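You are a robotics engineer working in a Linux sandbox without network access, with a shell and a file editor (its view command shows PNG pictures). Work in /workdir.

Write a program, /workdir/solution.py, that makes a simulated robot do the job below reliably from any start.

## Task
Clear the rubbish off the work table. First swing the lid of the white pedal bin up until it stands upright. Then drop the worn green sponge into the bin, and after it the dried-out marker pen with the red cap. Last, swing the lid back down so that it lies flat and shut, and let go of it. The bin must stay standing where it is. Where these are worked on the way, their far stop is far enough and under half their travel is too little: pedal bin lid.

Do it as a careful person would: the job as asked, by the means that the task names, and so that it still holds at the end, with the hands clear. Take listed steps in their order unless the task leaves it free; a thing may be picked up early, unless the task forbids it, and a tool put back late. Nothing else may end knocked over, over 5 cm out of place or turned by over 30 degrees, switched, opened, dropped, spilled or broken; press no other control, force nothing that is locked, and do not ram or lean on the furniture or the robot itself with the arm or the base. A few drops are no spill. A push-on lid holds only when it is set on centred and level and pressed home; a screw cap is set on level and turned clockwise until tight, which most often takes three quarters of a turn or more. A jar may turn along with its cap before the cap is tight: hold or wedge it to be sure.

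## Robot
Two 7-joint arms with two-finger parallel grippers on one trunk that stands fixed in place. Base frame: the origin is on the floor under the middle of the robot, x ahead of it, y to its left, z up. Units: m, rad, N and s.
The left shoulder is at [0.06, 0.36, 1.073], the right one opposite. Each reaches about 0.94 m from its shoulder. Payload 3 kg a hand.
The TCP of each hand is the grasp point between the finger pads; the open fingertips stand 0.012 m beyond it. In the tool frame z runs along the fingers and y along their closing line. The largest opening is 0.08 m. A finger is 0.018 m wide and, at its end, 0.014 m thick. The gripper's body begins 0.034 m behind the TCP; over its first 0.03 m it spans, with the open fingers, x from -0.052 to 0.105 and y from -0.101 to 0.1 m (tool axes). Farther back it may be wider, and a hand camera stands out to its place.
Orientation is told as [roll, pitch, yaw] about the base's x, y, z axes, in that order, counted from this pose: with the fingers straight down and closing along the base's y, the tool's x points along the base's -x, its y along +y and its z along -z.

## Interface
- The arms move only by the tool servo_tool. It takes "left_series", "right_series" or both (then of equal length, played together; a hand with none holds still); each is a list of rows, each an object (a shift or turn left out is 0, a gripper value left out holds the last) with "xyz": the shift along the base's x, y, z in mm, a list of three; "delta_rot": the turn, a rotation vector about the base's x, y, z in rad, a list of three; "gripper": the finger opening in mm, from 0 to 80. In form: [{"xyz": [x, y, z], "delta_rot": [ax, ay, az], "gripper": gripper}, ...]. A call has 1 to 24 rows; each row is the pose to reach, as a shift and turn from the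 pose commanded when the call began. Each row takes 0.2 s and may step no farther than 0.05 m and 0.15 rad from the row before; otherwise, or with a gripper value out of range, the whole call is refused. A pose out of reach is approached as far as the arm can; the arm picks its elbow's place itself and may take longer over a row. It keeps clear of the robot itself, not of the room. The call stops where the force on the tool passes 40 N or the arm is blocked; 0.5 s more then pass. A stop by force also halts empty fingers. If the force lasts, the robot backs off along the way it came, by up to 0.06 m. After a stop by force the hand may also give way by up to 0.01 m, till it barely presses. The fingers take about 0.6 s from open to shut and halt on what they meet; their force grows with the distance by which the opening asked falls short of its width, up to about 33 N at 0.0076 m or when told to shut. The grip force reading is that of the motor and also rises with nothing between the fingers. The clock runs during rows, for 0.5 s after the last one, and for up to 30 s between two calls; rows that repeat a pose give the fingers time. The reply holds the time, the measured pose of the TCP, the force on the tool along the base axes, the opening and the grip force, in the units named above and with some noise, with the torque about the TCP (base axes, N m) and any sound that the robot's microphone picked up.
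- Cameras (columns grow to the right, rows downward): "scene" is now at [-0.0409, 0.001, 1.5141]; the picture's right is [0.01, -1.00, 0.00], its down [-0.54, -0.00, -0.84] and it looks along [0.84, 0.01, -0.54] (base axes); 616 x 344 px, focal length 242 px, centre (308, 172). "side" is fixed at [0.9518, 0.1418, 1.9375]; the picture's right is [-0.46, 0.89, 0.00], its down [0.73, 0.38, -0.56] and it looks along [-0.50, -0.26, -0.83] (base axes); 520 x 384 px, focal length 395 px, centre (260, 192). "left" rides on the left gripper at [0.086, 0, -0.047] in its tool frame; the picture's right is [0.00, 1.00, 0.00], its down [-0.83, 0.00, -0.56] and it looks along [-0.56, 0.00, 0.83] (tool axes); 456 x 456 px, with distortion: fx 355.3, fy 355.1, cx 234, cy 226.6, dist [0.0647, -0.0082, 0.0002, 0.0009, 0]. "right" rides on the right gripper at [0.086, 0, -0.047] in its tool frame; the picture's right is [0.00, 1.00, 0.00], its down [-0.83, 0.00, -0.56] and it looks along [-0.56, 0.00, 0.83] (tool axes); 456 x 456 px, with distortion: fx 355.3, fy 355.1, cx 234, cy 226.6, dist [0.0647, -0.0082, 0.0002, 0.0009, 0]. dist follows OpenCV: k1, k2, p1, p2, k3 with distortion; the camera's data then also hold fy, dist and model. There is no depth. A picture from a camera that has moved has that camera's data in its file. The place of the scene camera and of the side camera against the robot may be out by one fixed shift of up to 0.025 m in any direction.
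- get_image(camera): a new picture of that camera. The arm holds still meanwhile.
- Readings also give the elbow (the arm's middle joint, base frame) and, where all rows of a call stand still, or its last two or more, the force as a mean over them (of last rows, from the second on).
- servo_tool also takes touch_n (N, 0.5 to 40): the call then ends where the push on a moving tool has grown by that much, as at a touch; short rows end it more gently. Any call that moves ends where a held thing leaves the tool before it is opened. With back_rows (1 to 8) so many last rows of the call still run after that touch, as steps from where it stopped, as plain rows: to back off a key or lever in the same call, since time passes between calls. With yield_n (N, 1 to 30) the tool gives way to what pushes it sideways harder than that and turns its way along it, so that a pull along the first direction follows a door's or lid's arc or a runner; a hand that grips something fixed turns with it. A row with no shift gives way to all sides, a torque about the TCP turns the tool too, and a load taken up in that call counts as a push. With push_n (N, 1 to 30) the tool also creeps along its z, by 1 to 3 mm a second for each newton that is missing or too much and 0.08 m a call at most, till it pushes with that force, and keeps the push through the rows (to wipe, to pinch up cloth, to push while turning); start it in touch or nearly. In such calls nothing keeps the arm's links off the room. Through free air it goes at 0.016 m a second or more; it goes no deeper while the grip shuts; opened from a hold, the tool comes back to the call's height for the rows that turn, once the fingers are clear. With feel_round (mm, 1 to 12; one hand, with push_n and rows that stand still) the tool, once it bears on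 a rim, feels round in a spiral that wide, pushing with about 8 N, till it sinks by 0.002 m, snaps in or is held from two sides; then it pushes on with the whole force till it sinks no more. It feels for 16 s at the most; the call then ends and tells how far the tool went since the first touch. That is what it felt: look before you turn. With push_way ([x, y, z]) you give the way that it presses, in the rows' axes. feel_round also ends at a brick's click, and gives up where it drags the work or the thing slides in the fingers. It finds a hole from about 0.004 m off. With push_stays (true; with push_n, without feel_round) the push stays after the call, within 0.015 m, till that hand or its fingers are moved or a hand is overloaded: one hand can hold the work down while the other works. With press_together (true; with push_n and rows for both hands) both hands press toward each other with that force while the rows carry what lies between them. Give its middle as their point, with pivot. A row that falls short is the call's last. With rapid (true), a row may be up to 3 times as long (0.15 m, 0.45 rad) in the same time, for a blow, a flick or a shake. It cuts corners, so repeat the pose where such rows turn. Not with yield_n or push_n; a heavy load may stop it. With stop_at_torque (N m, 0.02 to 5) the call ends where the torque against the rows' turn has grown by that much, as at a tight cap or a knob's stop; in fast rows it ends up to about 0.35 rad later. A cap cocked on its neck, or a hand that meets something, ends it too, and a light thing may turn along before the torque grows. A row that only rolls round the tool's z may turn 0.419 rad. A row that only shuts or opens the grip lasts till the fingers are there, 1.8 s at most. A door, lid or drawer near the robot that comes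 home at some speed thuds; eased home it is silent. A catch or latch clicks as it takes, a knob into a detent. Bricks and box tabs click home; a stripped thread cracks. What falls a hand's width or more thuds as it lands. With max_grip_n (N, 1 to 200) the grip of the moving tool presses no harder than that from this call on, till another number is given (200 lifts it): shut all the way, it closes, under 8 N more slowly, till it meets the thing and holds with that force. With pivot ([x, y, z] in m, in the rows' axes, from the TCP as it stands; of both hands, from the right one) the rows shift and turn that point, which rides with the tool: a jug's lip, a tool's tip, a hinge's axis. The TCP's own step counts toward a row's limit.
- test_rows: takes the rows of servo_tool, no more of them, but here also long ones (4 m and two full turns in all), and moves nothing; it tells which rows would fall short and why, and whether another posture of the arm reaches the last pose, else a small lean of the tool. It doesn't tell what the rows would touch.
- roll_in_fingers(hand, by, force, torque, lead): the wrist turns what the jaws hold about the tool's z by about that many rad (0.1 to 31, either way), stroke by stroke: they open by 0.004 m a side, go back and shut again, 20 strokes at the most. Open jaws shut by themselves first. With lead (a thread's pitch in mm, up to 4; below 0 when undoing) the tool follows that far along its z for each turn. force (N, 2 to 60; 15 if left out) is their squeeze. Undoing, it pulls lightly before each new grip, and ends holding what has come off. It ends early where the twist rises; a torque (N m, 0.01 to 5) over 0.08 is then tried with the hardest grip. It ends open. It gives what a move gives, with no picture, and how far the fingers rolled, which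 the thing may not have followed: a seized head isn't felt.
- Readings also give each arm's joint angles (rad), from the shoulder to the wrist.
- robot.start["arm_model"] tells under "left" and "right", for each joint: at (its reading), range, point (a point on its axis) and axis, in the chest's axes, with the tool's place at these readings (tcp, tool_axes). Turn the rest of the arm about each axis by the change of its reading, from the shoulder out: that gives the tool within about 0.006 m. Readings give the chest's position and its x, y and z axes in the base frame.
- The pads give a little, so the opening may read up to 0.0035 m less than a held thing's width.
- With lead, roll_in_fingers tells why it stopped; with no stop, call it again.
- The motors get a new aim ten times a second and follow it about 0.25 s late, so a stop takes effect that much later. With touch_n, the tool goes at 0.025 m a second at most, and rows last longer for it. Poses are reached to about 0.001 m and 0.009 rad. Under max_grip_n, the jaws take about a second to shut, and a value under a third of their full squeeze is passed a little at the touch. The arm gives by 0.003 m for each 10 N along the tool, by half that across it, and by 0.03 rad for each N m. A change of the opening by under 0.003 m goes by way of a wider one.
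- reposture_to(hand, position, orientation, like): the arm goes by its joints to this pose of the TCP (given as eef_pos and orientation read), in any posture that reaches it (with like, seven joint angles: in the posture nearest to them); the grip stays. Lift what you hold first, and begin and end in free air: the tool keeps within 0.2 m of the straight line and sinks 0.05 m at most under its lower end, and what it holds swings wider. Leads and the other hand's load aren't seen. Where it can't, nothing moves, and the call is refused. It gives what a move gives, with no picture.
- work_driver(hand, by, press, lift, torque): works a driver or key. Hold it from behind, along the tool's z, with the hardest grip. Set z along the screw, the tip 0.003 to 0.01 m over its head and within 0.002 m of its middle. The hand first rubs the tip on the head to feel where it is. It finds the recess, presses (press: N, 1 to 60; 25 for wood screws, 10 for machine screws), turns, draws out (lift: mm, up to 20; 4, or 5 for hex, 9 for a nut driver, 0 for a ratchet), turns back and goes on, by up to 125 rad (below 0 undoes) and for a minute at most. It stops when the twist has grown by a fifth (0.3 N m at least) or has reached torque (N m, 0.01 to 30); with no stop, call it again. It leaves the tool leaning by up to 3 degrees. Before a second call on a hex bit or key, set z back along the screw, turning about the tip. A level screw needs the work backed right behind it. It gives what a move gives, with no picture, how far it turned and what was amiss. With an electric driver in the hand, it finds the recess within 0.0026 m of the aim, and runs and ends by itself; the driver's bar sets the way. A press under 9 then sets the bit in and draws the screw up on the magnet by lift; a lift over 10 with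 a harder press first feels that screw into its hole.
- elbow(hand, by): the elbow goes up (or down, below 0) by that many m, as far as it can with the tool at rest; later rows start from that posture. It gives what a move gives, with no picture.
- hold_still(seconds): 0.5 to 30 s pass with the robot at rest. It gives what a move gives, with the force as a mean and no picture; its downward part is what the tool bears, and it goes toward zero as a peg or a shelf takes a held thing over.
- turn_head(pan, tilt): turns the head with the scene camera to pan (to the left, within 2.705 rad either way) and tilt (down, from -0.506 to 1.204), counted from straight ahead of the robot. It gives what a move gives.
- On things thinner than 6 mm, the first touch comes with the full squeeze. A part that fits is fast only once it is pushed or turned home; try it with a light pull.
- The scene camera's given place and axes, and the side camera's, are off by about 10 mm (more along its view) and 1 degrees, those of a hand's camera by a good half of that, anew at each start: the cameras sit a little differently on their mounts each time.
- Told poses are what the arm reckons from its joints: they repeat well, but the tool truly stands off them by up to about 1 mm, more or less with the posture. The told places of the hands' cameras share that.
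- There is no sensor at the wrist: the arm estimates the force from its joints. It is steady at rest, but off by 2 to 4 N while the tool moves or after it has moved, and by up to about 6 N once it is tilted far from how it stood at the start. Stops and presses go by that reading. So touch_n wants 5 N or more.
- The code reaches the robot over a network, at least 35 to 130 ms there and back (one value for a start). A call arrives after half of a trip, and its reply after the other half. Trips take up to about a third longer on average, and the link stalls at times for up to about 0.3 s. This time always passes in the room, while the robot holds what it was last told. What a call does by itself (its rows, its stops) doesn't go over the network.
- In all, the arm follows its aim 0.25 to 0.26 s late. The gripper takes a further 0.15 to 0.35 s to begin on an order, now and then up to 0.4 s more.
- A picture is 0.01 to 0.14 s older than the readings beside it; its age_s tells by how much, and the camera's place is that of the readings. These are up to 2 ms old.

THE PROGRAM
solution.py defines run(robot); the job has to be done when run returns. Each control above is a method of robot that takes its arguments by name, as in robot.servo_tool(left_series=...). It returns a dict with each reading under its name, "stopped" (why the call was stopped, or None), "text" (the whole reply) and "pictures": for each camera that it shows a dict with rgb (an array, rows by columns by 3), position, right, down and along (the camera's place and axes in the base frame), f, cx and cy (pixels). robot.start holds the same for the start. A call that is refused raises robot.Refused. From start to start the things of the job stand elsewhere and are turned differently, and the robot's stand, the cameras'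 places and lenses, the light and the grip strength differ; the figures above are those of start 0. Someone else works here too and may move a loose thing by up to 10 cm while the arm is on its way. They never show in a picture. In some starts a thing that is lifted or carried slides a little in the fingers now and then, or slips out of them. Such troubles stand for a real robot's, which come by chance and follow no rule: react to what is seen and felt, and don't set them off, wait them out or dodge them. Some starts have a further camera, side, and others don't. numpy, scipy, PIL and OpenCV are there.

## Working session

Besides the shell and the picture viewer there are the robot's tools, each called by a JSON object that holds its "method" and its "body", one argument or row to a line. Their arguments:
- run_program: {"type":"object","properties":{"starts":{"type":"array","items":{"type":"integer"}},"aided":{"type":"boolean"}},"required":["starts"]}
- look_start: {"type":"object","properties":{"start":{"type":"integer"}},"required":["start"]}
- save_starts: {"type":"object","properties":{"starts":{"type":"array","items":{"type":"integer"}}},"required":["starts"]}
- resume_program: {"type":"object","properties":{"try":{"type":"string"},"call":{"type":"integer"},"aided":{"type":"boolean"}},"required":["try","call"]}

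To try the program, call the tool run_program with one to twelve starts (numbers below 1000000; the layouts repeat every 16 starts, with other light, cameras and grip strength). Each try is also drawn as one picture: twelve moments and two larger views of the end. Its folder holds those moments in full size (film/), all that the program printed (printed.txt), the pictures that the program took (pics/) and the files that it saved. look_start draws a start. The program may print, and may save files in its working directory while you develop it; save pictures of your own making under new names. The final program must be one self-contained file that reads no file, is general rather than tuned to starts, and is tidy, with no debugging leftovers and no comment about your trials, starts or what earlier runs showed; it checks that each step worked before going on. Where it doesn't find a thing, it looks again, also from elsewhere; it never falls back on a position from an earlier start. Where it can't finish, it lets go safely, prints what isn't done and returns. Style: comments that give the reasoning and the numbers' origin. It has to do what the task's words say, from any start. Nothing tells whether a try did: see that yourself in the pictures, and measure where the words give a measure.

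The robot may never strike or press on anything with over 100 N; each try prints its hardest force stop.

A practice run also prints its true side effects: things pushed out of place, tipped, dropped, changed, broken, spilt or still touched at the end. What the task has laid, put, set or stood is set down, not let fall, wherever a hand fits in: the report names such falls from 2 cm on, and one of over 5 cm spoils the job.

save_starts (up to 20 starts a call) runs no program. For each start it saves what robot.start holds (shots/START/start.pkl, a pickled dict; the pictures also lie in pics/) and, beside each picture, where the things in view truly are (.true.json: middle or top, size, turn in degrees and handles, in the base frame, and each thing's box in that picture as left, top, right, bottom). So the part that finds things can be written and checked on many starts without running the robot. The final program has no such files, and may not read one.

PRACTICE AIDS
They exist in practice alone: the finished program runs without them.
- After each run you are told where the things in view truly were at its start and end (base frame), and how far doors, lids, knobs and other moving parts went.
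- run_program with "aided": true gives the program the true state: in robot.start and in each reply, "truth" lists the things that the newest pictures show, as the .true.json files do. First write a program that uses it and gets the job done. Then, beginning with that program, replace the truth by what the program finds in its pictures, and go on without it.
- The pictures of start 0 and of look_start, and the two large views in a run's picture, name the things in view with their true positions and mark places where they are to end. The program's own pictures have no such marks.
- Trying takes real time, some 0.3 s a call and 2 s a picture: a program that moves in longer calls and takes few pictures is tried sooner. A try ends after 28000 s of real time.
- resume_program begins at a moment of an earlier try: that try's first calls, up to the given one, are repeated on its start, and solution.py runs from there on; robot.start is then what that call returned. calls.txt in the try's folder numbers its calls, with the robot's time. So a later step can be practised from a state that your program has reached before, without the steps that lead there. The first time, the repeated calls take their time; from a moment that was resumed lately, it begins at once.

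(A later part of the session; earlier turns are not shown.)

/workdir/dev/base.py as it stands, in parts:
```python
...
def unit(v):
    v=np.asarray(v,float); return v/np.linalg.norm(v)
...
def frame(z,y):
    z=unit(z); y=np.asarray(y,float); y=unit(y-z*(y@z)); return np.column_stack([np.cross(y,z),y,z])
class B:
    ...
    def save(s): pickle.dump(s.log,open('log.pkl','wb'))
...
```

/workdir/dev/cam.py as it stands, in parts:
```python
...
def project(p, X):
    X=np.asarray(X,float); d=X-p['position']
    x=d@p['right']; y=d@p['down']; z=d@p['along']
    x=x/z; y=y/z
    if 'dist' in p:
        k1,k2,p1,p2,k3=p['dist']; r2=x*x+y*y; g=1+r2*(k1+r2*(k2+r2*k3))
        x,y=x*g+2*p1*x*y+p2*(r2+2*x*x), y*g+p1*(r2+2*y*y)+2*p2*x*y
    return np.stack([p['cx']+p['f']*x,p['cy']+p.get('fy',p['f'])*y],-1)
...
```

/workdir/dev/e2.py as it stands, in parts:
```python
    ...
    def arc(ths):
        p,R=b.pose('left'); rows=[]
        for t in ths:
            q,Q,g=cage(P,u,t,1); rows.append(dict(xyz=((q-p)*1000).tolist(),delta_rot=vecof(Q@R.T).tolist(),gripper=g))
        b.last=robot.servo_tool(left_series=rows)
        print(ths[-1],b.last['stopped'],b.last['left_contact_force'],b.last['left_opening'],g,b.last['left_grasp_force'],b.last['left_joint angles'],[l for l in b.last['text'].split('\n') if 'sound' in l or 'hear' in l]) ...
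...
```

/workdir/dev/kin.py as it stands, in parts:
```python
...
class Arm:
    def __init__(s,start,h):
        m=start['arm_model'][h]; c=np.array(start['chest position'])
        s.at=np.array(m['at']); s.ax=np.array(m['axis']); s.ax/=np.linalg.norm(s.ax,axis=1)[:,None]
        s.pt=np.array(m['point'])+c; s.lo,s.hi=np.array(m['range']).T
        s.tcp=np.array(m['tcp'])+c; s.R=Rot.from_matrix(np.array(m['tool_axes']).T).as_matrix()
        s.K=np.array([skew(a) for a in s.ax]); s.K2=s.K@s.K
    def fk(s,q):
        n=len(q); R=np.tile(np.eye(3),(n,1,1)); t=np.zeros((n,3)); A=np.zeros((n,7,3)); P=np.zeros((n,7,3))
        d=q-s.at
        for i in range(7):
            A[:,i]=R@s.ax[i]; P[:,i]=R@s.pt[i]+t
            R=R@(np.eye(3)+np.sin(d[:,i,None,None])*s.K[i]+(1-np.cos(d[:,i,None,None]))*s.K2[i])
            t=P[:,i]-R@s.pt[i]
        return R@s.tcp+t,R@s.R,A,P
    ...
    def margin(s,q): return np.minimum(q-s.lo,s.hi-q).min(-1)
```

View /tmp/a.png

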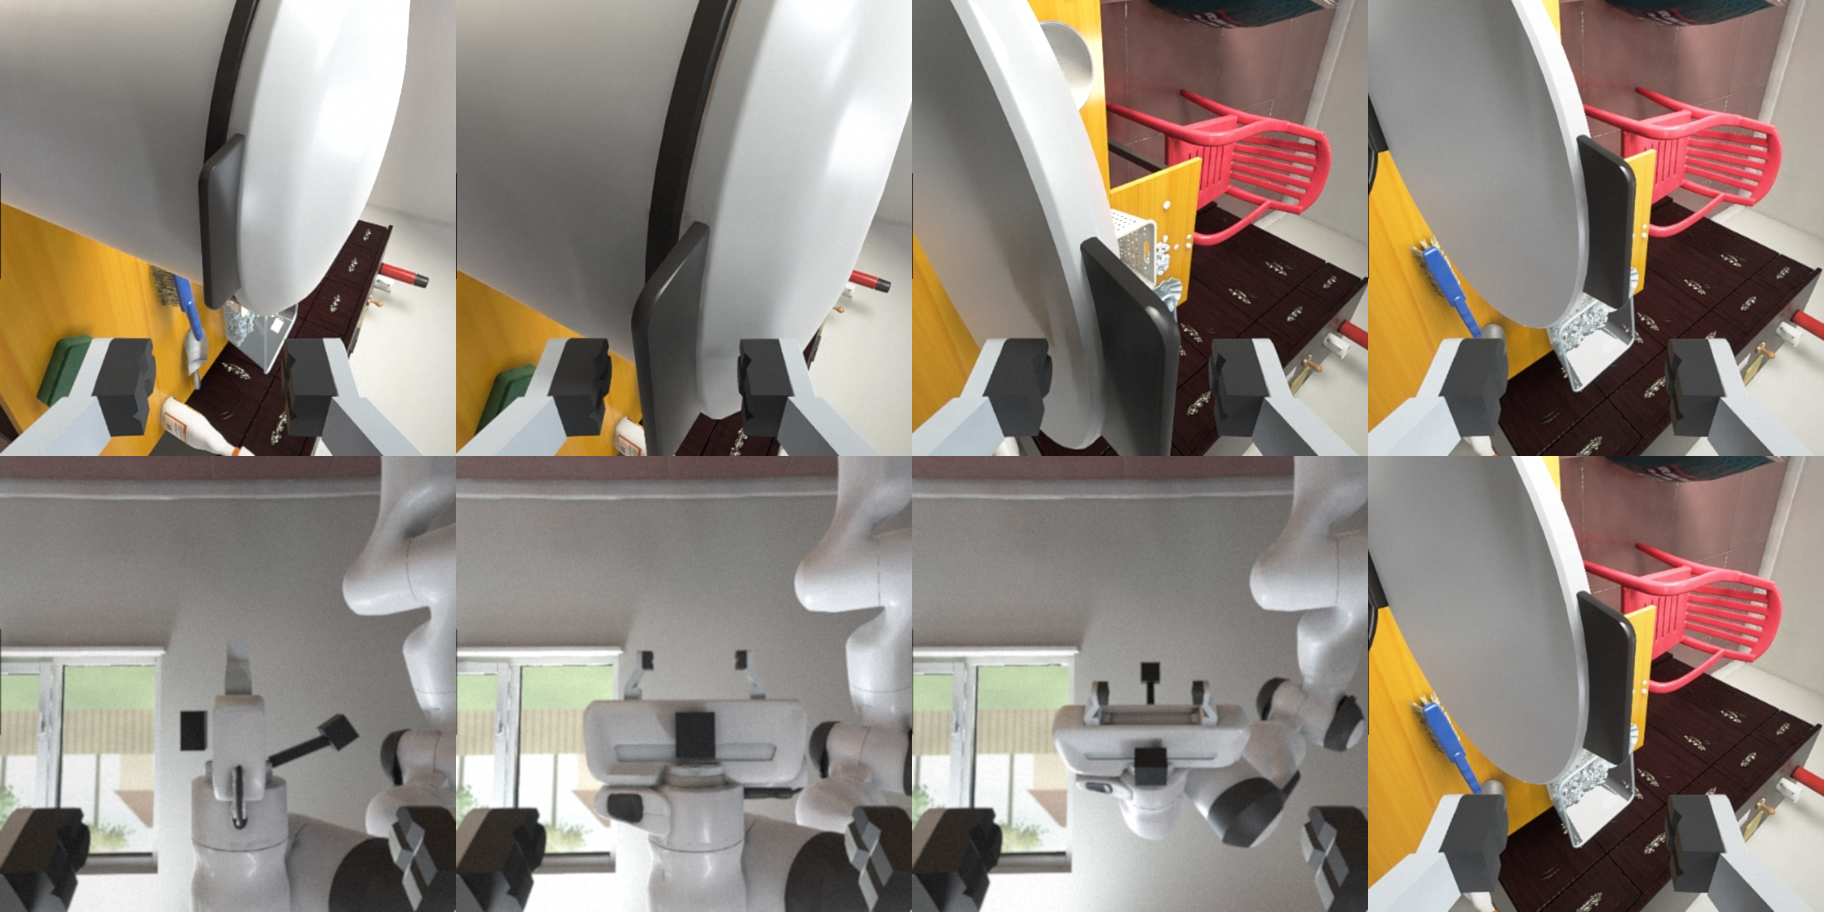

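```bash
cd /workdir; cat > dev/s3.py <<'EOF'
import sys; sys.path.insert(0,'dev')
from kin import *; from base import *; from cam import *
from PIL import Image
st=pickle.load(open('shots/0/start.pkl','rb'))
L=pickle.load(open('runs/003_start0/log.pkl','rb'))
def line(a,b,r,n): return [(*p,r) for p in np.linspace(a,b,n)]
TOOL=np.array(line((0,-.081,-.056),(0,.081,-.056),.023,7)+line((0,-.081,-.082),(0,.081,-.082),.024,7)+line((0,-.065,-.12),(0,.065,-.12),.028,4)+[(-.034,0,-.05,.022),(-.034,0,-.072,.022),(.086,0,-.047,.021),(.055,0,-.075,.015)]+line((0,0,-.13),(0,0,-.23),.05,4))
def spheres(arm,q,s):
    x,R,A,P=arm.fk(q[None]); x,R,A,P=x[0],R[0],A[0],P[0]
    out=[(x+R@t[:3],t[3]) for t in TOOL]
    W=P[5]; f=A[4]*(1 if s<0 else -1); side=A[5]
    print(np.dot(f,unit(W-P[3])))
    out+=[(W,.055),(W+side*.05,.055),(W+side*.082,.048),(W+side*.085-f*.06,.04),(W+side*.075-f*.12,.035),(W+side*.04-f*.18,.05),(W-f*.24,.06),(W-f*.31,.06),(P[3]+A[3]*.055,.06),(P[3]-A[3]*.055,.06),(W+(x-R[:,2]*.207-W)*.5,.055)]
    return out
ims=[]
for i in (43,46,49,44,45,21,22):
    r=L[i]; c,p=list(r['pictures'].items())[0]; im=cv2.resize(p['rgb'],None,fx=1.3,fy=1.3)
    for h,s in (('left',1),('right',-1)):
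        if h==c: continue
        for X,rad in spheres(Arm(st,h),np.array(r[h+'_joint angles']),s):
            z=(X-p['position'])@p['along']
            if z>0.1:
                u=project(p,X)*1.3; cv2.circle(im,(int(u[0]),int(u[1])),int(1.3*p['f']*rad/z),(0,255,0),1)
    ims.append(im)
M=Image.new('RGB',(1900,1100))
for j,im in enumerate(ims[:3]): M.paste(Image.fromarray(im),(600*j,0))
M.paste(Image.fromarray(ims[3]),(0,600)); M.paste(Image.fromarray(ims[5]),(680,600)); M.paste(Image.fromarray(ims[6]),(1300,600))
M.save('/tmp/a.png')
EOF
python3 dev/s3.py
```

```text
Traceback (most recent call last):
  File "/workdir/dev/s3.py", line 20, in <module>
    for X,rad in spheres(Arm(st,h),np.array(r[h+'_joint angles']),s):
                                            ~^^^^^^^^^^^^^^^^^^^
KeyError: 'left_joint angles'
```

View /tmp/a.png

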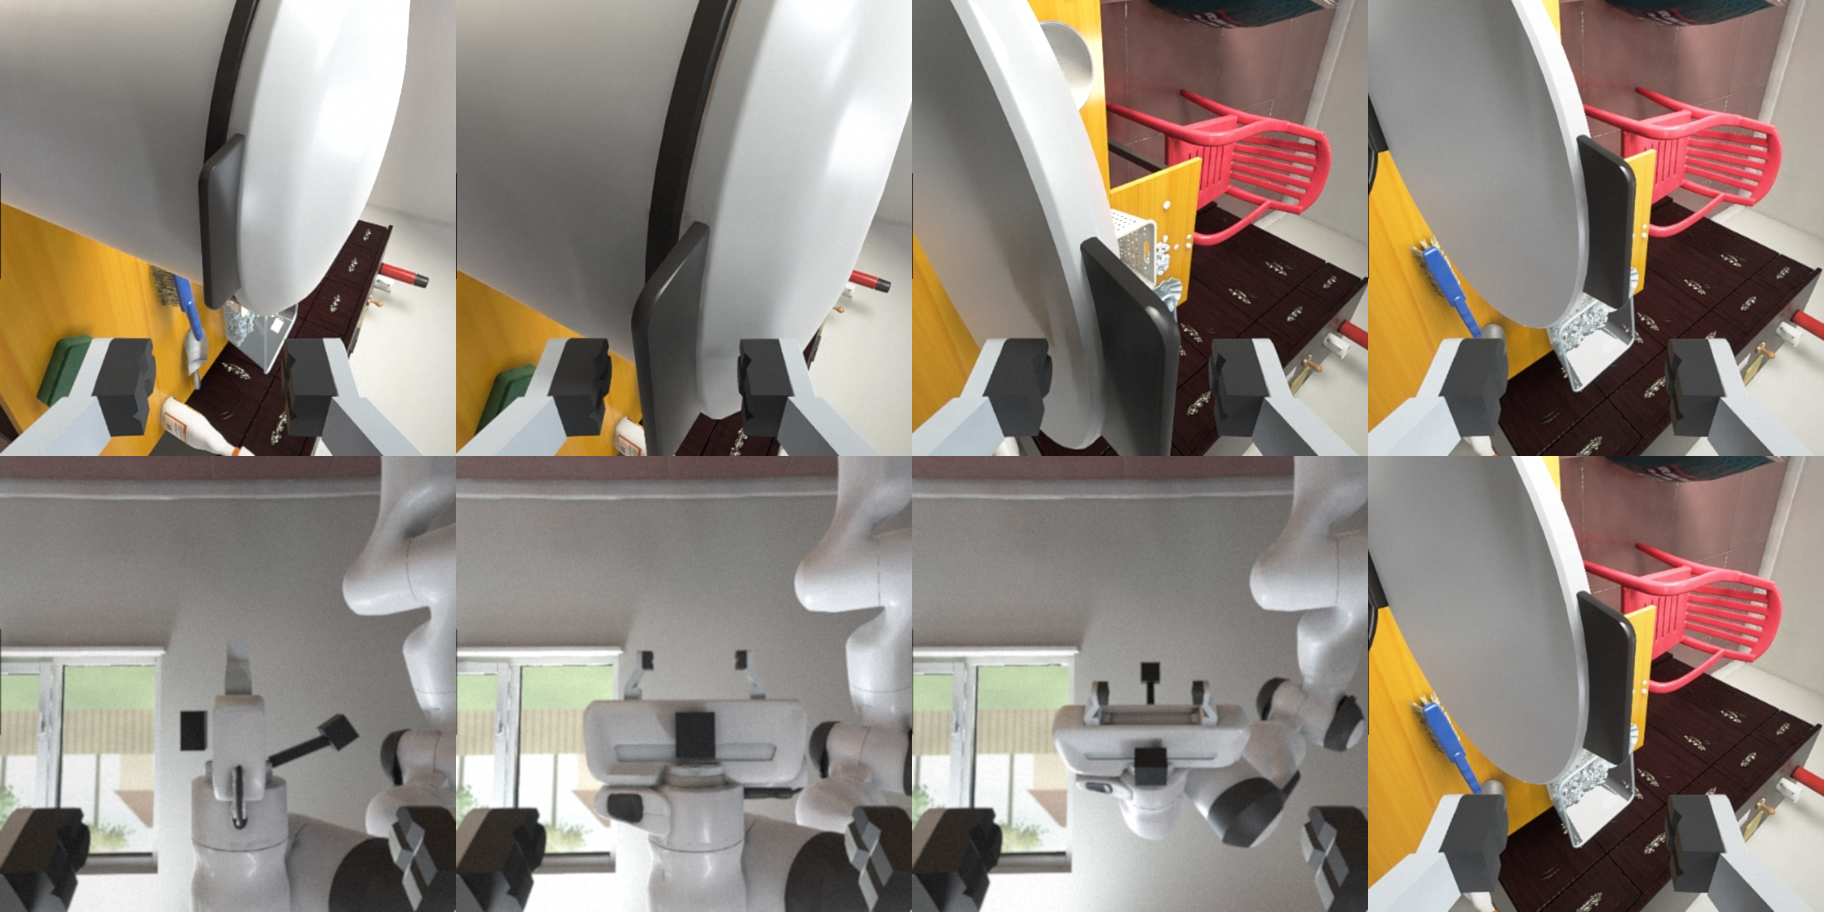

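```bash
cd /workdir; python3 - <<'EOF'
s=open('dev/s3.py').read()
s=s.replace("ims=[]","""ims=[]
QR=[1.04, -0.916, -0.443, 2.379, 0.375, 1.058, -1.012]
Q={43:([0.744, -0.532, -0.049, 2.136, -0.026, 1.539, 0.702],QR),46:([1.096, -0.571, -0.305, 2.135, -0.157, 1.553, -0.737],QR),49:([1.187, -1.0, -0.55, 2.52, 0.227, 0.908, -0.935],QR),21:([0.593, 0.435, 0.103, 0.983, -0.51, 1.173, -0.833],[0.185, -0.838, -0.269, 2.164, -0.199, 1.791, -0.045])}
Q[44]=Q[45]=Q[43];Q[22]=Q[21]
print(L[0].keys())""").replace("r[h+'_joint angles']","Q[i][h=='right']").replace("    print(np.dot(f,unit(W-P[3])))\n","")
open('dev/s3.py','w').write(s)
EOF
python3 dev/s3.py
```

```text
dict_keys(['stopped', 'text', 'taken', 'truth', 'pictures'])
```

View /tmp/a.png

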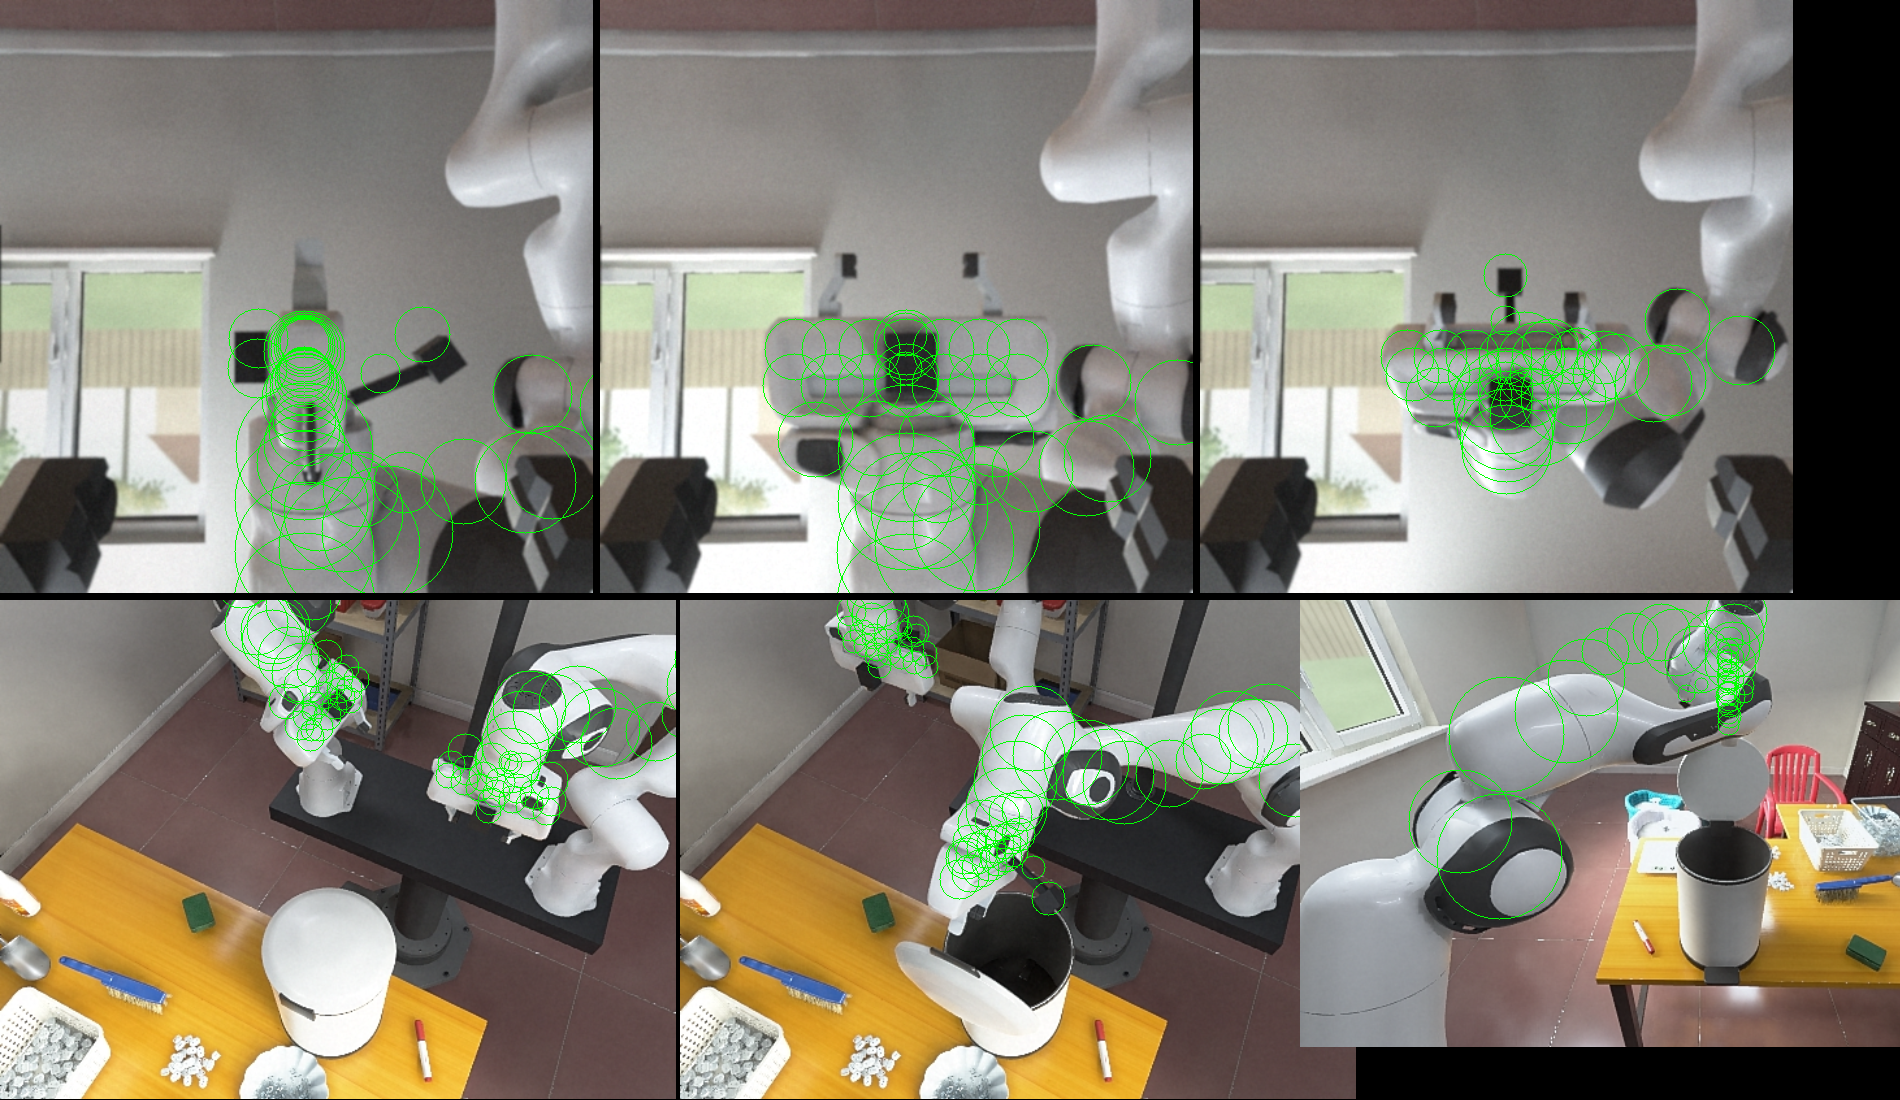

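```bash
cd /workdir; cat > dev/p1_head.py <<'EOF'
"""Open the pedal bin, drop in the sponge and then the marker pen, and shut the bin again.

The bin is found by its two black rings. Fitting them in several views also measures the
table's height and how each camera sits on its mount. The lid is not squeezed: its tab lies
loosely between the open fingers, so a small error in the hinge's place cannot drag the bin.
Every move is first rehearsed on a model of the arm, because the robot does not keep its
links off the room by itself.

Lengths are in m and angles in rad, unless a name or a comment says otherwise.
"""
import itertools
from dataclasses import dataclass, replace

import cv2
import numpy as np
from scipy.optimize import least_squares
from scipy.spatial.transform import Rotation

HANDS = ("left", "right")
UP = np.array([0.0, 0.0, 1.0])
FINGERS_DOWN = np.diag([-1.0, 1.0, -1.0])   # the tool's axes at orientation [0, 0, 0]
DEGREE = np.pi / 180

# The bin's shape, measured in close pictures of it. Its place is never assumed.
BIN_RADIUS = 0.125
BIN_HEIGHT = 0.345
BAND_BOTTOM = 0.335     # lower edge of the black band under the rim, above the table
FOOT_RING_TOP = 0.020   # upper edge of the black ring round the foot
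HINGE_HEIGHT = 0.349    # the hinge lies on the rim, opposite the tab
TAB_REACH = 0.148       # from the lid's middle to the tab's front edge
UPRIGHT = 94 * DEGREE   # the lid's far stop; its own weight holds it there

# From the robot's data sheet.
FULL_OPENING = 0.08
FINGERTIP = 0.012       # how far the tips stand beyond the TCP
FINGER_WIDTH = 0.018
FINGER_THICKNESS = 0.014
MAX_ROWS = 24


class Trouble(Exception):
    """A step did not work as planned."""


# ---------------------------------------------------------------------------- geometry

def unit(vector):
    return np.asarray(vector, float) / np.linalg.norm(vector)


def turn(rotation_vector):
    """Rotation matrix (or matrices) of a rotation vector (or vectors)."""
    return Rotation.from_rotvec(rotation_vector).as_matrix()


def turn_between(axes_from, axes_to):
    """Rotation vector (or vectors), in the base frame, that takes one set of axes to another."""
    return Rotation.from_matrix(axes_to @ np.swapaxes(axes_from, -1, -2)).as_rotvec()


def heading(angle):
    """Level unit vector (or vectors) at this angle from the base's x."""
    return np.stack([np.cos(angle), np.sin(angle), np.zeros_like(angle)], -1)


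def bearing(vector):
    return np.arctan2(vector[..., 1], vector[..., 0])


def grid(*ranges):
    """All combinations of the given values, one to a row."""
    return np.stack(np.meshgrid(*ranges, indexing="ij"), -1).reshape(-1, len(ranges))


def cylinder_distance(points, centre, radius, low, high):
    """Signed distance to a cylinder that stands along z round the given (x, y)."""
    sideways = np.hypot(points[..., 0] - centre[0], points[..., 1] - centre[1]) - radius
    lengthwise = np.maximum(low - points[..., 2], points[..., 2] - high)
    outside = np.hypot(np.maximum(sideways, 0), np.maximum(lengthwise, 0))
    return outside + np.minimum(np.maximum(sideways, lengthwise), 0)


@dataclass
class Bin:
    foot: np.ndarray    # middle of its underside, so foot[2] is the table's height
    facing: float       # bearing of the tab and the pedal

    @property
    def mouth(self):
        return self.foot + BIN_HEIGHT * UP

    @property
    def hinge(self):
        return self.foot + HINGE_HEIGHT * UP - BIN_RADIUS * heading(self.facing)

    def lid_axes(self, lid):
        """Columns: from the hinge to the tab, along the hinge, out of the lid's top."""
        side = heading(self.facing + np.pi / 2)
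        return turn(np.multiply.outer(-lid, side)) @ turn(self.facing * UP)

    def on_lid(self, points, lid):
        """Base coordinates of points that are given from the lid's middle, in its axes."""
        return self.hinge + (np.asarray(points) + [BIN_RADIUS, 0, 0]) @ self.lid_axes(lid).T

    def distance(self, points, lid):
        """Distance of points to the nearest of body, pedal, lid and tab."""
        in_lid = (points - self.hinge) @ self.lid_axes(lid) - [BIN_RADIUS, 0, 0]
        pedal = self.foot + 0.14 * heading(self.facing)
        return np.min([
            cylinder_distance(points, self.foot, BIN_RADIUS, self.foot[2], self.mouth[2]),
            cylinder_distance(points, pedal, 0.05, self.foot[2], self.foot[2] + 0.045),
            cylinder_distance(in_lid, (0, 0), BIN_RADIUS, -0.004, 0.032),
            cylinder_distance(in_lid, (0.112, 0), 0.045, 0, 0.004)], axis=0)

EOF
cat > dev/p3_arm.py <<'EOF'

# ---------------------------------------------------------------------------- arm model

@dataclass
class Pose:
    """A place on a route, and how the stretch that leads to it is travelled."""
    point: np.ndarray
    axes: np.ndarray
    pace: float = 0.035     # m a row; the robot allows 0.05
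    lid: float = None       # the lid's angle, where the fingers have it or are about to


def ball_row(first, last, radius, count):
    return [(*point, radius) for point in np.linspace(first, last, count)]


# Balls (x, y, z, radius in the tool frame) that cover the hand, matched to pictures of it:
# a flat body, the plug and cable above it, a block on its back, the camera and the wrist.
HAND_BALLS = np.array(
    ball_row((0, -0.083, -0.054), (0, 0.083, -0.054), 0.023, 7)
    + ball_row((0, -0.081, -0.083), (0, 0.081, -0.083), 0.025, 7)
    + ball_row((0, -0.065, -0.120), (0, 0.065, -0.120), 0.030, 4)
    + ball_row((-0.036, 0, -0.055), (-0.036, 0, -0.075), 0.022, 2)
    + ball_row((0.050, 0, -0.088), (0.097, 0, -0.064), 0.026, 2)
    + ball_row((0, 0, -0.125), (0, 0, -0.230), 0.050, 4))
FINGER_BALLS = np.array(ball_row((0, 0.047, 0.004), (0, 0.055, -0.024), 0.012, 3)
                        + ball_row((0, -0.047, 0.004), (0, -0.055, -0.024), 0.012, 3))
# The forearm's balls: back from the wrist, out to the side on which it bulges, radius.
FOREARM_BALLS = np.array([(0, 0, 0.056), (0, 0.045, 0.056), (0, 0.082, 0.050),
                          (0.06, 0.085, 0.042), (0.12, 0.075, 0.040), (0.18, 0.04, 0.055),
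                          (0.24, 0, 0.062), (0.31, 0, 0.062), (0.38, 0, 0.110)])


class Arm:
    """Kinematics of one arm, for many sets of joint angles at a time."""

    def __init__(self, start, hand):
        model = start["arm_model"][hand]
        chest = np.array(start["chest position"])
        chest_axes = np.array(start["chest axes"])
        self.zero = np.array(model["at"])
        self.low, self.high = np.array(model["range"]).T
        self.joint_axes = np.array([unit(axis) for axis in model["axis"]]) @ chest_axes
        self.joint_points = chest + np.array(model["point"]) @ chest_axes
        self.tcp = chest + np.array(model["tcp"]) @ chest_axes
        self.tool_axes = Rotation.from_matrix((model["tool_axes"] @ chest_axes).T).as_matrix()
        self.shoulder = self.joint_points[1]
        self.side = np.sign(self.shoulder[1])   # the arms are mirror images

    def forward(self, joints):
        """TCP, tool axes, and each joint's axis and point."""
        rotation = np.tile(np.eye(3), (len(joints), 1, 1))
        shift = np.zeros((len(joints), 3))
        axes, points = [], []
        for axis, point, angle in zip(self.joint_axes, self.joint_points, (joints - self.zero).T):
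            axes.append(rotation @ axis)
            points.append(rotation @ point + shift)
            rotation = rotation @ turn(np.outer(angle, axis))
            shift = points[-1] - rotation @ point
        return (rotation @ self.tcp + shift, rotation @ self.tool_axes,
                np.stack(axes, 1), np.stack(points, 1))

    def step(self, joints, point, tool_axes):
        """Reach a nearby pose with the least joint motion, as the robot's servo does."""
        for _ in range(2):
            tcp, now, axes, points = self.forward(joints)
            miss = np.hstack([point - tcp, turn_between(now, tool_axes)])
            rates = np.concatenate([np.cross(axes, tcp[:, None] - points), axes], 2)
            gram = np.swapaxes(rates, 1, 2) @ rates + 1e-5 * np.eye(6)
            change = (rates @ np.linalg.solve(gram, miss[..., None]))[..., 0]
            joints = np.clip(joints + np.clip(change, -0.3, 0.3), self.low, self.high)
        return joints

    def balls(self, joints, tool_balls):
        """TCP, and the centres and radii of the balls that cover tool and forearm."""
        tcp, tool_axes, axes, points = self.forward(joints)
        on_tool = tcp[:, None] + tool_balls[:, :3] @ np.swapaxes(tool_axes, 1, 2)
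        wrist = points[:, 5]
        back = axes[:, 4] * np.sign(np.sum(axes[:, 4] * (points[:, 3] - wrist), 1))[:, None]
        forearm_axes = np.stack([back, -self.side * axes[:, 5]], 1)
        on_forearm = wrist[:, None] + FOREARM_BALLS[:, :2] @ forearm_axes
        return (tcp, np.concatenate([on_tool, on_forearm], 1),
                np.concatenate([tool_balls[:, 3], FOREARM_BALLS[:, 2]]))


def room_around(centres, radii, bin_, lid):
    """Least gap between each set of balls and the bin or the table."""
    to_bin = bin_.distance(centres, lid)
    to_table = centres[..., 2] - bin_.foot[2]
    # The table's height is known better than the hand's outline, so it needs less margin.
    return (np.minimum(to_bin, to_table + 0.012) - radii).min(-1)


def tightness(room):
    """Cost of a gap: free from 45 mm on; under 10 mm, the models' errors could close it."""
    return np.where(room < 0.010, 100 - 100 * room, 3 * np.clip(1 - room / 0.045, 0, 1) ** 2)


def rehearse(arm, joints, routes, bin_, lid, load=()):
    """Cost of each route by its least gap and joint reserve; 100 or more means impossible.

    All routes have the same number of poses. The load is a list of balls in the tool frame.
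    """
    joints = np.tile(joints, (len(routes), 1))
    point, axes = arm.forward(joints)[:2]
    room = np.full(len(routes), np.inf)
    reserve = np.full(len(routes), np.inf)
    for poses in zip(*routes):
        shift = np.array([pose.point for pose in poses]) - point
        spin = turn_between(axes, np.array([pose.axes for pose in poses]))
        if poses[0].lid is None:
            tool_balls = np.vstack([HAND_BALLS, FINGER_BALLS, *load])
        else:   # the fingers are meant to be at the lid here
            tool_balls, lid = HAND_BALLS, poses[0].lid
        count = int(max(np.linalg.norm(shift, axis=1).max() / 0.03,
                        np.linalg.norm(spin, axis=1).max() / 0.12)) + 1
        for _ in range(count):
            point, axes = point + shift / count, turn(spin / count) @ axes
            joints = arm.step(joints, point, axes)
            tcp, centres, radii = arm.balls(joints, tool_balls)
            room = np.minimum(room, room_around(centres, radii, bin_, lid))
            # The elbow counts as spent 0.4 rad before its stop, where the arm is stretched.
            free = np.minimum(joints - arm.low - [0, 0, 0, 0.4, 0, 0, 0], arm.high - joints)
            reached = np.linalg.norm(tcp - point, axis=1) < 0.004
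            reserve = np.minimum(reserve, np.where(reached, free.min(1), 0))
    strain = np.where(reserve < 0.08, 100, 2 * np.clip(1 - reserve / 0.4, 0, 1) ** 2)
    return tightness(room) + strain


def ways_between(start, end, bin_):
    """Ways from one pose to another, as (cost, two poses in between), the plainest first."""
    def via(pose, height, away=0.0, axes=None):
        point = pose.point + away * heading(bearing(pose.point - bin_.foot))
        point[2] = max(point[2], height)
        return Pose(point, pose.axes if axes is None else axes)

    def step_back(pose, height):    # only a pose beside the bin has to get away from it
        return 0.09 if pose.point[2] < height - 0.1 else 0.0

    spin = turn_between(start.axes, end.axes)
    thirds = [Pose(start.point + part * (end.point - start.point), turn(part * spin) @ start.axes)
              for part in (1 / 3, 2 / 3)]
    level = max(start.point[2], end.point[2])
    over_rim = max(level, bin_.mouth[2] + 0.12)
    over_lid = bin_.hinge[2] + BIN_RADIUS + TAB_REACH + 0.05
    # That high, the arm reaches the bin only with the fingers leaning away from the robot.
    leaning = turn([0, -0.45, 0])
    in_front = Pose(np.append(bin_.foot[:2] - [BIN_RADIUS + 0.13, 0], level), thirds[1].axes)
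    return [
        (0.0, thirds),
        (0.1, [via(start, level), via(end, level)]),
        (0.2, [via(start, over_rim), via(end, over_rim)]),
        (0.3, [via(pose, over_rim, step_back(pose, over_rim)) for pose in (start, end)]),
        (0.5, [via(pose, over_lid, 0.0, leaning @ pose.axes) for pose in (start, end)]),
        (0.6, [via(start, over_lid, 0.09, leaning @ start.axes),
               via(end, over_lid, 0.0, leaning @ end.axes)]),
        # Last, because it leads over the floor.
        (2.0, [via(start, level, step_back(start, level)), in_front]),
        (2.0, [in_front, via(end, level, step_back(end, level))]),
    ]

EOF
cat > dev/p4_poses.py <<'EOF'

# ---------------------------------------------------------------------------- poses

TAB_GAP = 0.042     # the opening that leaves the lid about 5 mm of play at the steepest slant


def at_tab(bin_, lid, flip, slants, back=0.0, pace=0.015):
    """The pose in which the tab lies loosely between the fingers, with the lid at this angle.

    A hand that turned with the lid all the way would run out of joint range. So it slants
    against the lid: down onto it when shut and up from under it when upright (slants).
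    """
    slant = np.interp(lid, [0, UPRIGHT], slants)
    along = np.array([-np.cos(slant), 0, -np.sin(slant)])    # in the lid's axes
    across = np.array([-np.sin(slant), 0, np.cos(slant)])
    # The tab stands 23 mm out from the wall. With the lid shut, 16 mm of it go between the
    # fingers; as soon as the wall is out of the way, 20 mm.
    depth = np.interp(lid, [0, 15 * DEGREE], [0.016, 0.020])
    # The lower finger bears the lid: with its face at the tab's edge while it slants down,
    # with its tip while it slants up. It keeps 4 mm below where it would touch.
    below = 0.004 + (depth + 0.003) * np.tan(max(-slant, 0))
    tcp = ([TAB_REACH, 0, 0] + (depth - FINGERTIP - back) * along + (TAB_GAP / 2 - below) * across)
    axes = np.column_stack([np.cross(flip * across, along), flip * across, along])
    return Pose(bin_.on_lid(tcp, lid), bin_.lid_axes(lid) @ axes, pace, lid)


def swing(bin_, first, last, flip, slants):
    """Poses that come up to the tab, swing the lid from one angle to the other and draw back."""
    def pose(lid, **more):
        return at_tab(bin_, lid, flip, slants, **more)

    # Chords of 5 degrees stay within 0.3 mm of the arc. The last 5 degrees are taken at
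    # 6 mm a second, so that the lid comes home without a thud.
    angles = np.linspace(first, last, 20)
    return ([replace(pose(first, back=0.06, pace=0.035), lid=None), pose(first, pace=0.01)]
            + [pose(lid) for lid in angles[1:-1]]
            + [pose(last, pace=0.0012), pose(last, back=0.06, pace=0.01)])


# The choices for a swing, as (cost, flip, slants): the camera on either side of the tab, and
# the smaller slants preferred.
SWINGS = [(cost, flip, np.multiply(slants, DEGREE)) for flip in (1, -1)
          for cost, slants in ((0.0, (25, -35)), (0.1, (30, -45)), (0.6, (35, -48)))]


@dataclass
class Kind:
    """A kind of rubbish, and the grips that hold it."""
    name: str
    size: tuple         # length, width, height as it lies
    held: tuple         # range of the opening while it is held
    force: float        # N
    skews: tuple        # degrees by which the closing line may be off square
    rolls: tuple        # degrees by which one finger may stand higher than the other
    shifts: tuple       # of the grip along the thing
    offsets: tuple      # of the open hand across it; the closing fingers take that up


@dataclass
class Item:
    kind: Kind
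    centre: np.ndarray
    yaw: float          # bearing of its long side


SPONGE = Kind("sponge", (0.09, 0.06, 0.03), (0.008, 0.068), 12,
              skews=(0, 12, -12), rolls=(0, 8, -8), shifts=(0, 0.02, -0.02), offsets=(0,))
MARKER = Kind("marker pen", (0.135, 0.018, 0.018), (0.009, 0.032), 30,
              skews=(0, 15, -15, 30, -30), rolls=(0,), shifts=(0, 0.02, -0.02, 0.04, -0.04),
              offsets=(0, 0.016, -0.016))


def grips(item, bin_, lid):
    """The best poses to grip an item from above, as (cost, pose).

    Square, upright and in the middle is best. Near the bin the wide hand needs to lean, skew
    or shift instead.
    """
    kind = item.kind
    flip, skew, lean, roll, shift, offset = grid(
        (0, 180), kind.skews, (0, 15, -15, 30, -30, 45, -45), kind.rolls, kind.shifts,
        kind.offsets).T
    angles = np.column_stack([item.yaw + (flip + skew) * DEGREE, lean * DEGREE, roll * DEGREE])
    axes = Rotation.from_euler("ZYX", angles).as_matrix() @ FINGERS_DOWN
    points = (item.centre + np.outer(shift, heading(item.yaw))
              + np.outer(offset, heading(item.yaw + np.pi / 2)))
    # The lowest corner of the open fingertips stays 3 mm over the table.
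    corner = [FINGER_WIDTH / 2, FULL_OPENING / 2 + FINGER_THICKNESS, FINGERTIP]
    rise = bin_.foot[2] + 0.003 + np.abs(axes[:, 2]) @ corner - points[:, 2]
    points += (rise / axes[:, 2, 2])[:, None] * axes[:, :, 2]
    cost = ((skew / 25) ** 2 + (lean / 45) ** 2 + (roll / 10) ** 2 + (shift / 0.045) ** 2
            + (offset / 0.025) ** 2)
    balls = np.vstack([HAND_BALLS, FINGER_BALLS])
    centres = points[:, None] + balls[:, :3] @ np.swapaxes(axes, 1, 2)
    total = cost + tightness(room_around(centres, balls[:, 3], bin_, lid))
    return [(cost[i], Pose(points[i], axes[i], pace=0.01))
            for i in np.argsort(total)[:40] if total[i] < 100]


def backed_off(pose, distance):
    """The pose that far back along the fingers."""
    return Pose(pose.point - distance * pose.axes[:, 2], pose.axes)


def drops(bin_, centre_in_tool):
    """Poses that hold an item over the middle of the bin and then just above its rim."""
    options = []
    for yaw, lean in grid(np.arange(-150, 181, 30), (0, 20)) * DEGREE:
        axes = turn([0, -lean, 0]) @ turn(yaw * UP) @ FINGERS_DOWN
        low = Pose(bin_.mouth + 0.035 * UP - axes @ centre_in_tool, axes, pace=0.02)
        options.append((lean, [Pose(low.point + 0.06 * UP, axes), low]))
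    return options

EOF
cat > dev/s4.py <<'EOF'
import pickle,json,glob,time,sys
src=''.join(open(f'dev/{f}.py').read() for f in ('p1_head','p3_arm','p4_poses'))
exec(src)
def truth(s):
    T={}
    for f in glob.glob(f'shots/{s}/pics/*.true.json'):
        for t in json.load(open(f))['things']: T[t['name']]=t
    l=T['pedal bin lid']; b=Bin(np.array([*T['pedal bin']['centre'][:2],.7]),float(bearing(np.array(l['handles'][0])-l['pivot'])))
    c=np.array(T['sponge']['corners']); e=[c[1]-c[0],c[2]-c[1]]; e=max(e,key=lambda v:np.hypot(*v[:2]))
    return b,Item(SPONGE,np.array(T['sponge']['centre']),float(bearing(e))),Item(MARKER,np.array(T['marker pen']['centre']),np.radians(T['marker pen']['yaw']))
def run(arm,q,route):
    q=q[None]; p,R=arm.forward(q)[:2]
    for k in route:
        w=turn_between(R,k.axes[None]); d=k.point-p
        for i in range(15):
            p,R=p+d/15,turn(w/15)@R; q=arm.step(q,p,R)
    return q[0]
def plan(arm,q,goals,b,lid,load=()):
    p,R=arm.forward(q[None])[:2]; here=Pose(p[0],R[0])
    opts=[(c+wc,v+g,i,j) for i,(c,g) in enumerate(goals) for j,(wc,v) in enumerate(ways_between(here,g[0],b))]
    if not opts: return 999,None,None,None
    cost=np.array([o[0] for o in opts])+rehearse(arm,q,[o[1] for o in opts],b,lid,load)
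    k=cost.argmin(); return cost[k],opts[k][1],opts[k][2],opts[k][3]
if __name__=='__main__':
  for s in range(16):
    st=pickle.load(open(f'shots/{s}/start.pkl','rb')); b,sp,mk=truth(s)
    arms={h:Arm(st,h) for h in HANDS}; Q={}
    for h,a in arms.items(): Q[h]=run(a,np.array(st[h+'_joint angles']),[Pose(np.array([0.34,0.43*a.side,1.27]),FINGERS_DOWN)])
    t=time.time(); out=[]
    for f,l in ((0,UPRIGHT),(UPRIGHT,0)):
      for h,a in arms.items():
        c,r,i,j=plan(a,Q[h],[(c,swing(b,f,l,fl,sl)) for c,fl,sl in SWINGS],b,f); out.append('%s %.2f sw%d w%d'%(h[0],c,i,j))
    print(s,' | '.join(out),'t%.1f'%(time.time()-t))
    for it,h in ((sp,'right'),(mk,'left')):
        t=time.time(); a=arms[h]; G=grips(it,b,UPRIGHT)
        c,r,i,j=plan(a,Q[h],[(c,[backed_off(g,.1),g]) for c,g in G],b,UPRIGHT)
        if r is None: print('   none',it.kind.name); continue
        g=r[-1]; q=run(a,Q[h],r+[r[-2]]); ct=g.axes.T@(it.centre-g.point); ct[1]=0
        load=ball_row(ct-[it.kind.size[0]/2-.01,0,0],ct+[it.kind.size[0]/2-.01,0,0],it.kind.size[1]/2,4)
        c2,r2,i2,j2=plan(a,q,drops(b,ct),b,UPRIGHT,load)
        print('    %s cost %.2f (pref %.2f) w%d'%(it.kind.name,c,G[i][0],j),'z',g.axes[:,2].round(2),'ct',ct.round(3),'| carry %.2f d%d w%d'%(c2,i2,j2),'t%.1f'%(time.time()-t))
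EOF
python3 dev/s4.py
```

```text
0 l 1.45 sw1 w0 | r 1.47 sw3 w1 | l 1.44 sw1 w0 | r 1.36 sw3 w0 t0.4
    sponge cost 1.62 (pref 0.11) w0 z [ 0.16  0.2  -0.97] ct [-0.     0.     0.001] | carry 99.80 d12 w3 t0.5
    marker pen cost 1.63 (pref 0.11) w0 z [-0.22 -0.14 -0.97] ct [-0.     0.     0.008] | carry 1.03 d12 w4 t0.5
1 l 1.47 sw1 w0 | r 1.50 sw4 w0 | l 1.44 sw1 w0 | r 1.44 sw4 w0 t0.4
    sponge cost 1.62 (pref 0.11) w0 z [ 0.13 -0.23 -0.97] ct [-0.     0.     0.001] | carry 99.60 d12 w1 t0.5
    marker pen cost 1.67 (pref 0.11) w0 z [ 0.21 -0.14 -0.97] ct [-0.     0.     0.008] | carry 0.63 d14 w1 t0.5
2 l 1.46 sw0 w1 | r 1.45 sw4 w0 | l 1.36 sw0 w0 | r 1.44 sw4 w0 t0.4
    sponge cost 2.33 (pref 0.67) w0 z [-0.47  0.17 -0.87] ct [0.    0.    0.002] | carry 106.32 d12 w0 t0.5
    marker pen cost 1.63 (pref 0.11) w0 z [ 0.25 -0.07 -0.97] ct [0.    0.    0.008] | carry 0.63 d14 w1 t0.5
3 l 1.46 sw1 w0 | r 1.54 sw3 w1 | l 1.45 sw1 w0 | r 1.36 sw3 w0 t0.4
    sponge cost 1.62 (pref 0.11) w0 z [-0.22 -0.13 -0.97] ct [-0.     0.     0.001] | carry 99.60 d8 w1 t0.5
    marker pen cost 1.62 (pref 0.11) w0 z [-0.26 -0.04 -0.97] ct [-0.     0.     0.008] | carry 0.63 d2 w1 t0.5
4 l 1.45 sw1 w0 | r 2.13 sw3 w1 | l 1.44 sw1 w0 | r 1.93 sw3 w0 t0.4
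    sponge cost 1.62 (pref 0.11) w0 z [ 0.13  0.23 -0.97] ct [-0.     0.     0.001] | carry 99.60 d10 w1 t0.5
    marker pen cost 1.68 (pref 0.11) w0 z [ 0.08 -0.25 -0.97] ct [0.    0.    0.008] | carry 1.67 d6 w3 t0.5
5 l 1.45 sw1 w0 | r 1.56 sw3 w1 | l 1.44 sw1 w0 | r 1.37 sw3 w0 t0.4
    sponge cost 1.62 (pref 0.11) w0 z [ 0.21 -0.16 -0.97] ct [-0.     0.     0.001] | carry 99.60 d8 w1 t0.5
    marker pen cost 2.07 (pref 0.64) w0 z [ 0.37 -0.33 -0.87] ct [0.017 0.    0.02 ] | carry 100.47 d3 w1 t0.5
6 l 101.44 sw1 w0 | r 1.48 sw4 w0 | l 101.54 sw4 w0 | r 1.44 sw4 w0 t0.4
    sponge cost 1.83 (pref 0.44) w0 z [-0.23  0.44 -0.87] ct [0.    0.    0.002] | carry 99.60 d16 w1 t0.5
    marker pen cost 1.62 (pref 0.11) w0 z [ 0.25  0.07 -0.97] ct [0.    0.    0.008] | carry 1.39 d10 w3 t0.5
7 l 101.44 sw1 w0 | r 2.00 sw0 w1 | l 101.48 sw4 w0 | r 1.64 sw3 w0 t0.4
    sponge cost 1.62 (pref 0.11) w0 z [-0.18 -0.19 -0.97] ct [0.    0.    0.001] | carry 99.60 d18 w1 t0.5
    marker pen cost 1.71 (pref 0.00) w0 z [ 0.  0. -1.] ct [0.    0.    0.006] | carry 0.69 d2 w1 t0.5
8 l 2.28 sw5 w0 | r 100.60 sw4 w4 | l 2.15 sw5 w0 | r 101.34 sw3 w0 t0.4
    sponge cost 1.62 (pref 0.11) w0 z [ 0.23  0.12 -0.97] ct [0.    0.    0.001] | carry 100.00 d20 w4 t0.5
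    marker pen cost 1.83 (pref 0.44) w0 z [-0.44 -0.23 -0.87] ct [0.   0.   0.01] | carry 100.63 d8 w1 t0.5
9 l 1.48 sw1 w0 | r 1.50 sw4 w0 | l 1.44 sw1 w0 | r 1.44 sw4 w0 t0.4
    sponge cost 1.62 (pref 0.11) w0 z [ 0.24 -0.1  -0.97] ct [-0.     0.     0.001] | carry 99.60 d10 w1 t0.5
    marker pen cost 1.62 (pref 0.11) w0 z [ 0.02 -0.26 -0.97] ct [0.    0.    0.008] | carry 0.63 d8 w1 t0.5
10 l 2.01 sw2 w0 | r 2.02 sw5 w0 | l 1.98 sw2 w0 | r 1.98 sw5 w0 t0.4
    sponge cost 2.71 (pref 0.87) w0 z [ 0.45  0.22 -0.87] ct [0.017 0.    0.012] | carry 100.50 d18 w4 t0.3
    marker pen cost 1.83 (pref 0.44) w0 z [ 0.29 -0.4  -0.87] ct [0.   0.   0.01] | carry 1.24 d14 w3 t0.5
11 l 1.49 sw1 w0 | r 1.49 sw4 w0 | l 1.44 sw1 w0 | r 1.44 sw4 w0 t0.4
    sponge cost 1.79 (pref 0.11) w0 z [-0.21  0.15 -0.97] ct [-0.     0.     0.001] | carry 99.60 d10 w1 t0.5
    marker pen cost 1.94 (pref 0.11) w1 z [ 0.26  0.   -0.97] ct [0.    0.    0.008] | carry 0.66 d2 w1 t0.6
12 l 2.03 sw2 w0 | r 1.96 sw5 w0 | l 1.98 sw2 w0 | r 1.96 sw5 w0 t0.4
    sponge cost 1.63 (pref 0.11) w0 z [ 0.21  0.15 -0.97] ct [-0.     0.     0.001] | carry 99.60 d14 w1 t0.5
    marker pen cost 1.62 (pref 0.11) w0 z [ 0.17 -0.2  -0.97] ct [-0.     0.     0.008] | carry 0.63 d6 w1 t0.5
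13 l 1.44 sw1 w0 | r 2.38 sw1 w1 | l 1.44 sw1 w0 | r 2.44 sw4 w0 t0.4
    sponge cost 1.62 (pref 0.11) w0 z [-0.12  0.23 -0.97] ct [0.    0.    0.001] | carry 99.60 d16 w1 t0.5
    marker pen cost 1.71 (pref 0.00) w0 z [ 0.  0. -1.] ct [0.    0.    0.006] | carry 0.89 d12 w3 t0.6
14 l 1.45 sw1 w0 | r 1.65 sw3 w1 | l 1.44 sw1 w0 | r 1.53 sw3 w0 t0.4
    sponge cost 1.65 (pref 0.11) w0 z [-0.07 -0.25 -0.97] ct [0.    0.    0.001] | carry 99.60 d6 w1 t0.5
    marker pen cost 1.63 (pref 0.11) w0 z [-0.15 -0.21 -0.97] ct [-0.     0.     0.008] | carry 0.63 d12 w1 t0.6
15 l 100.23 sw4 w1 | r 1.34 sw0 w0 | l 101.05 sw4 w0 | r 1.34 sw0 w0 t0.5
    sponge cost 1.62 (pref 0.11) w0 z [-0.23 -0.11 -0.97] ct [-0.     0.     0.001] | carry 99.60 d6 w1 t0.6
    marker pen cost 1.62 (pref 0.11) w0 z [-0.24  0.09 -0.97] ct [-0.     0.     0.008] | carry 2.13 d14 w4 t0.6
```

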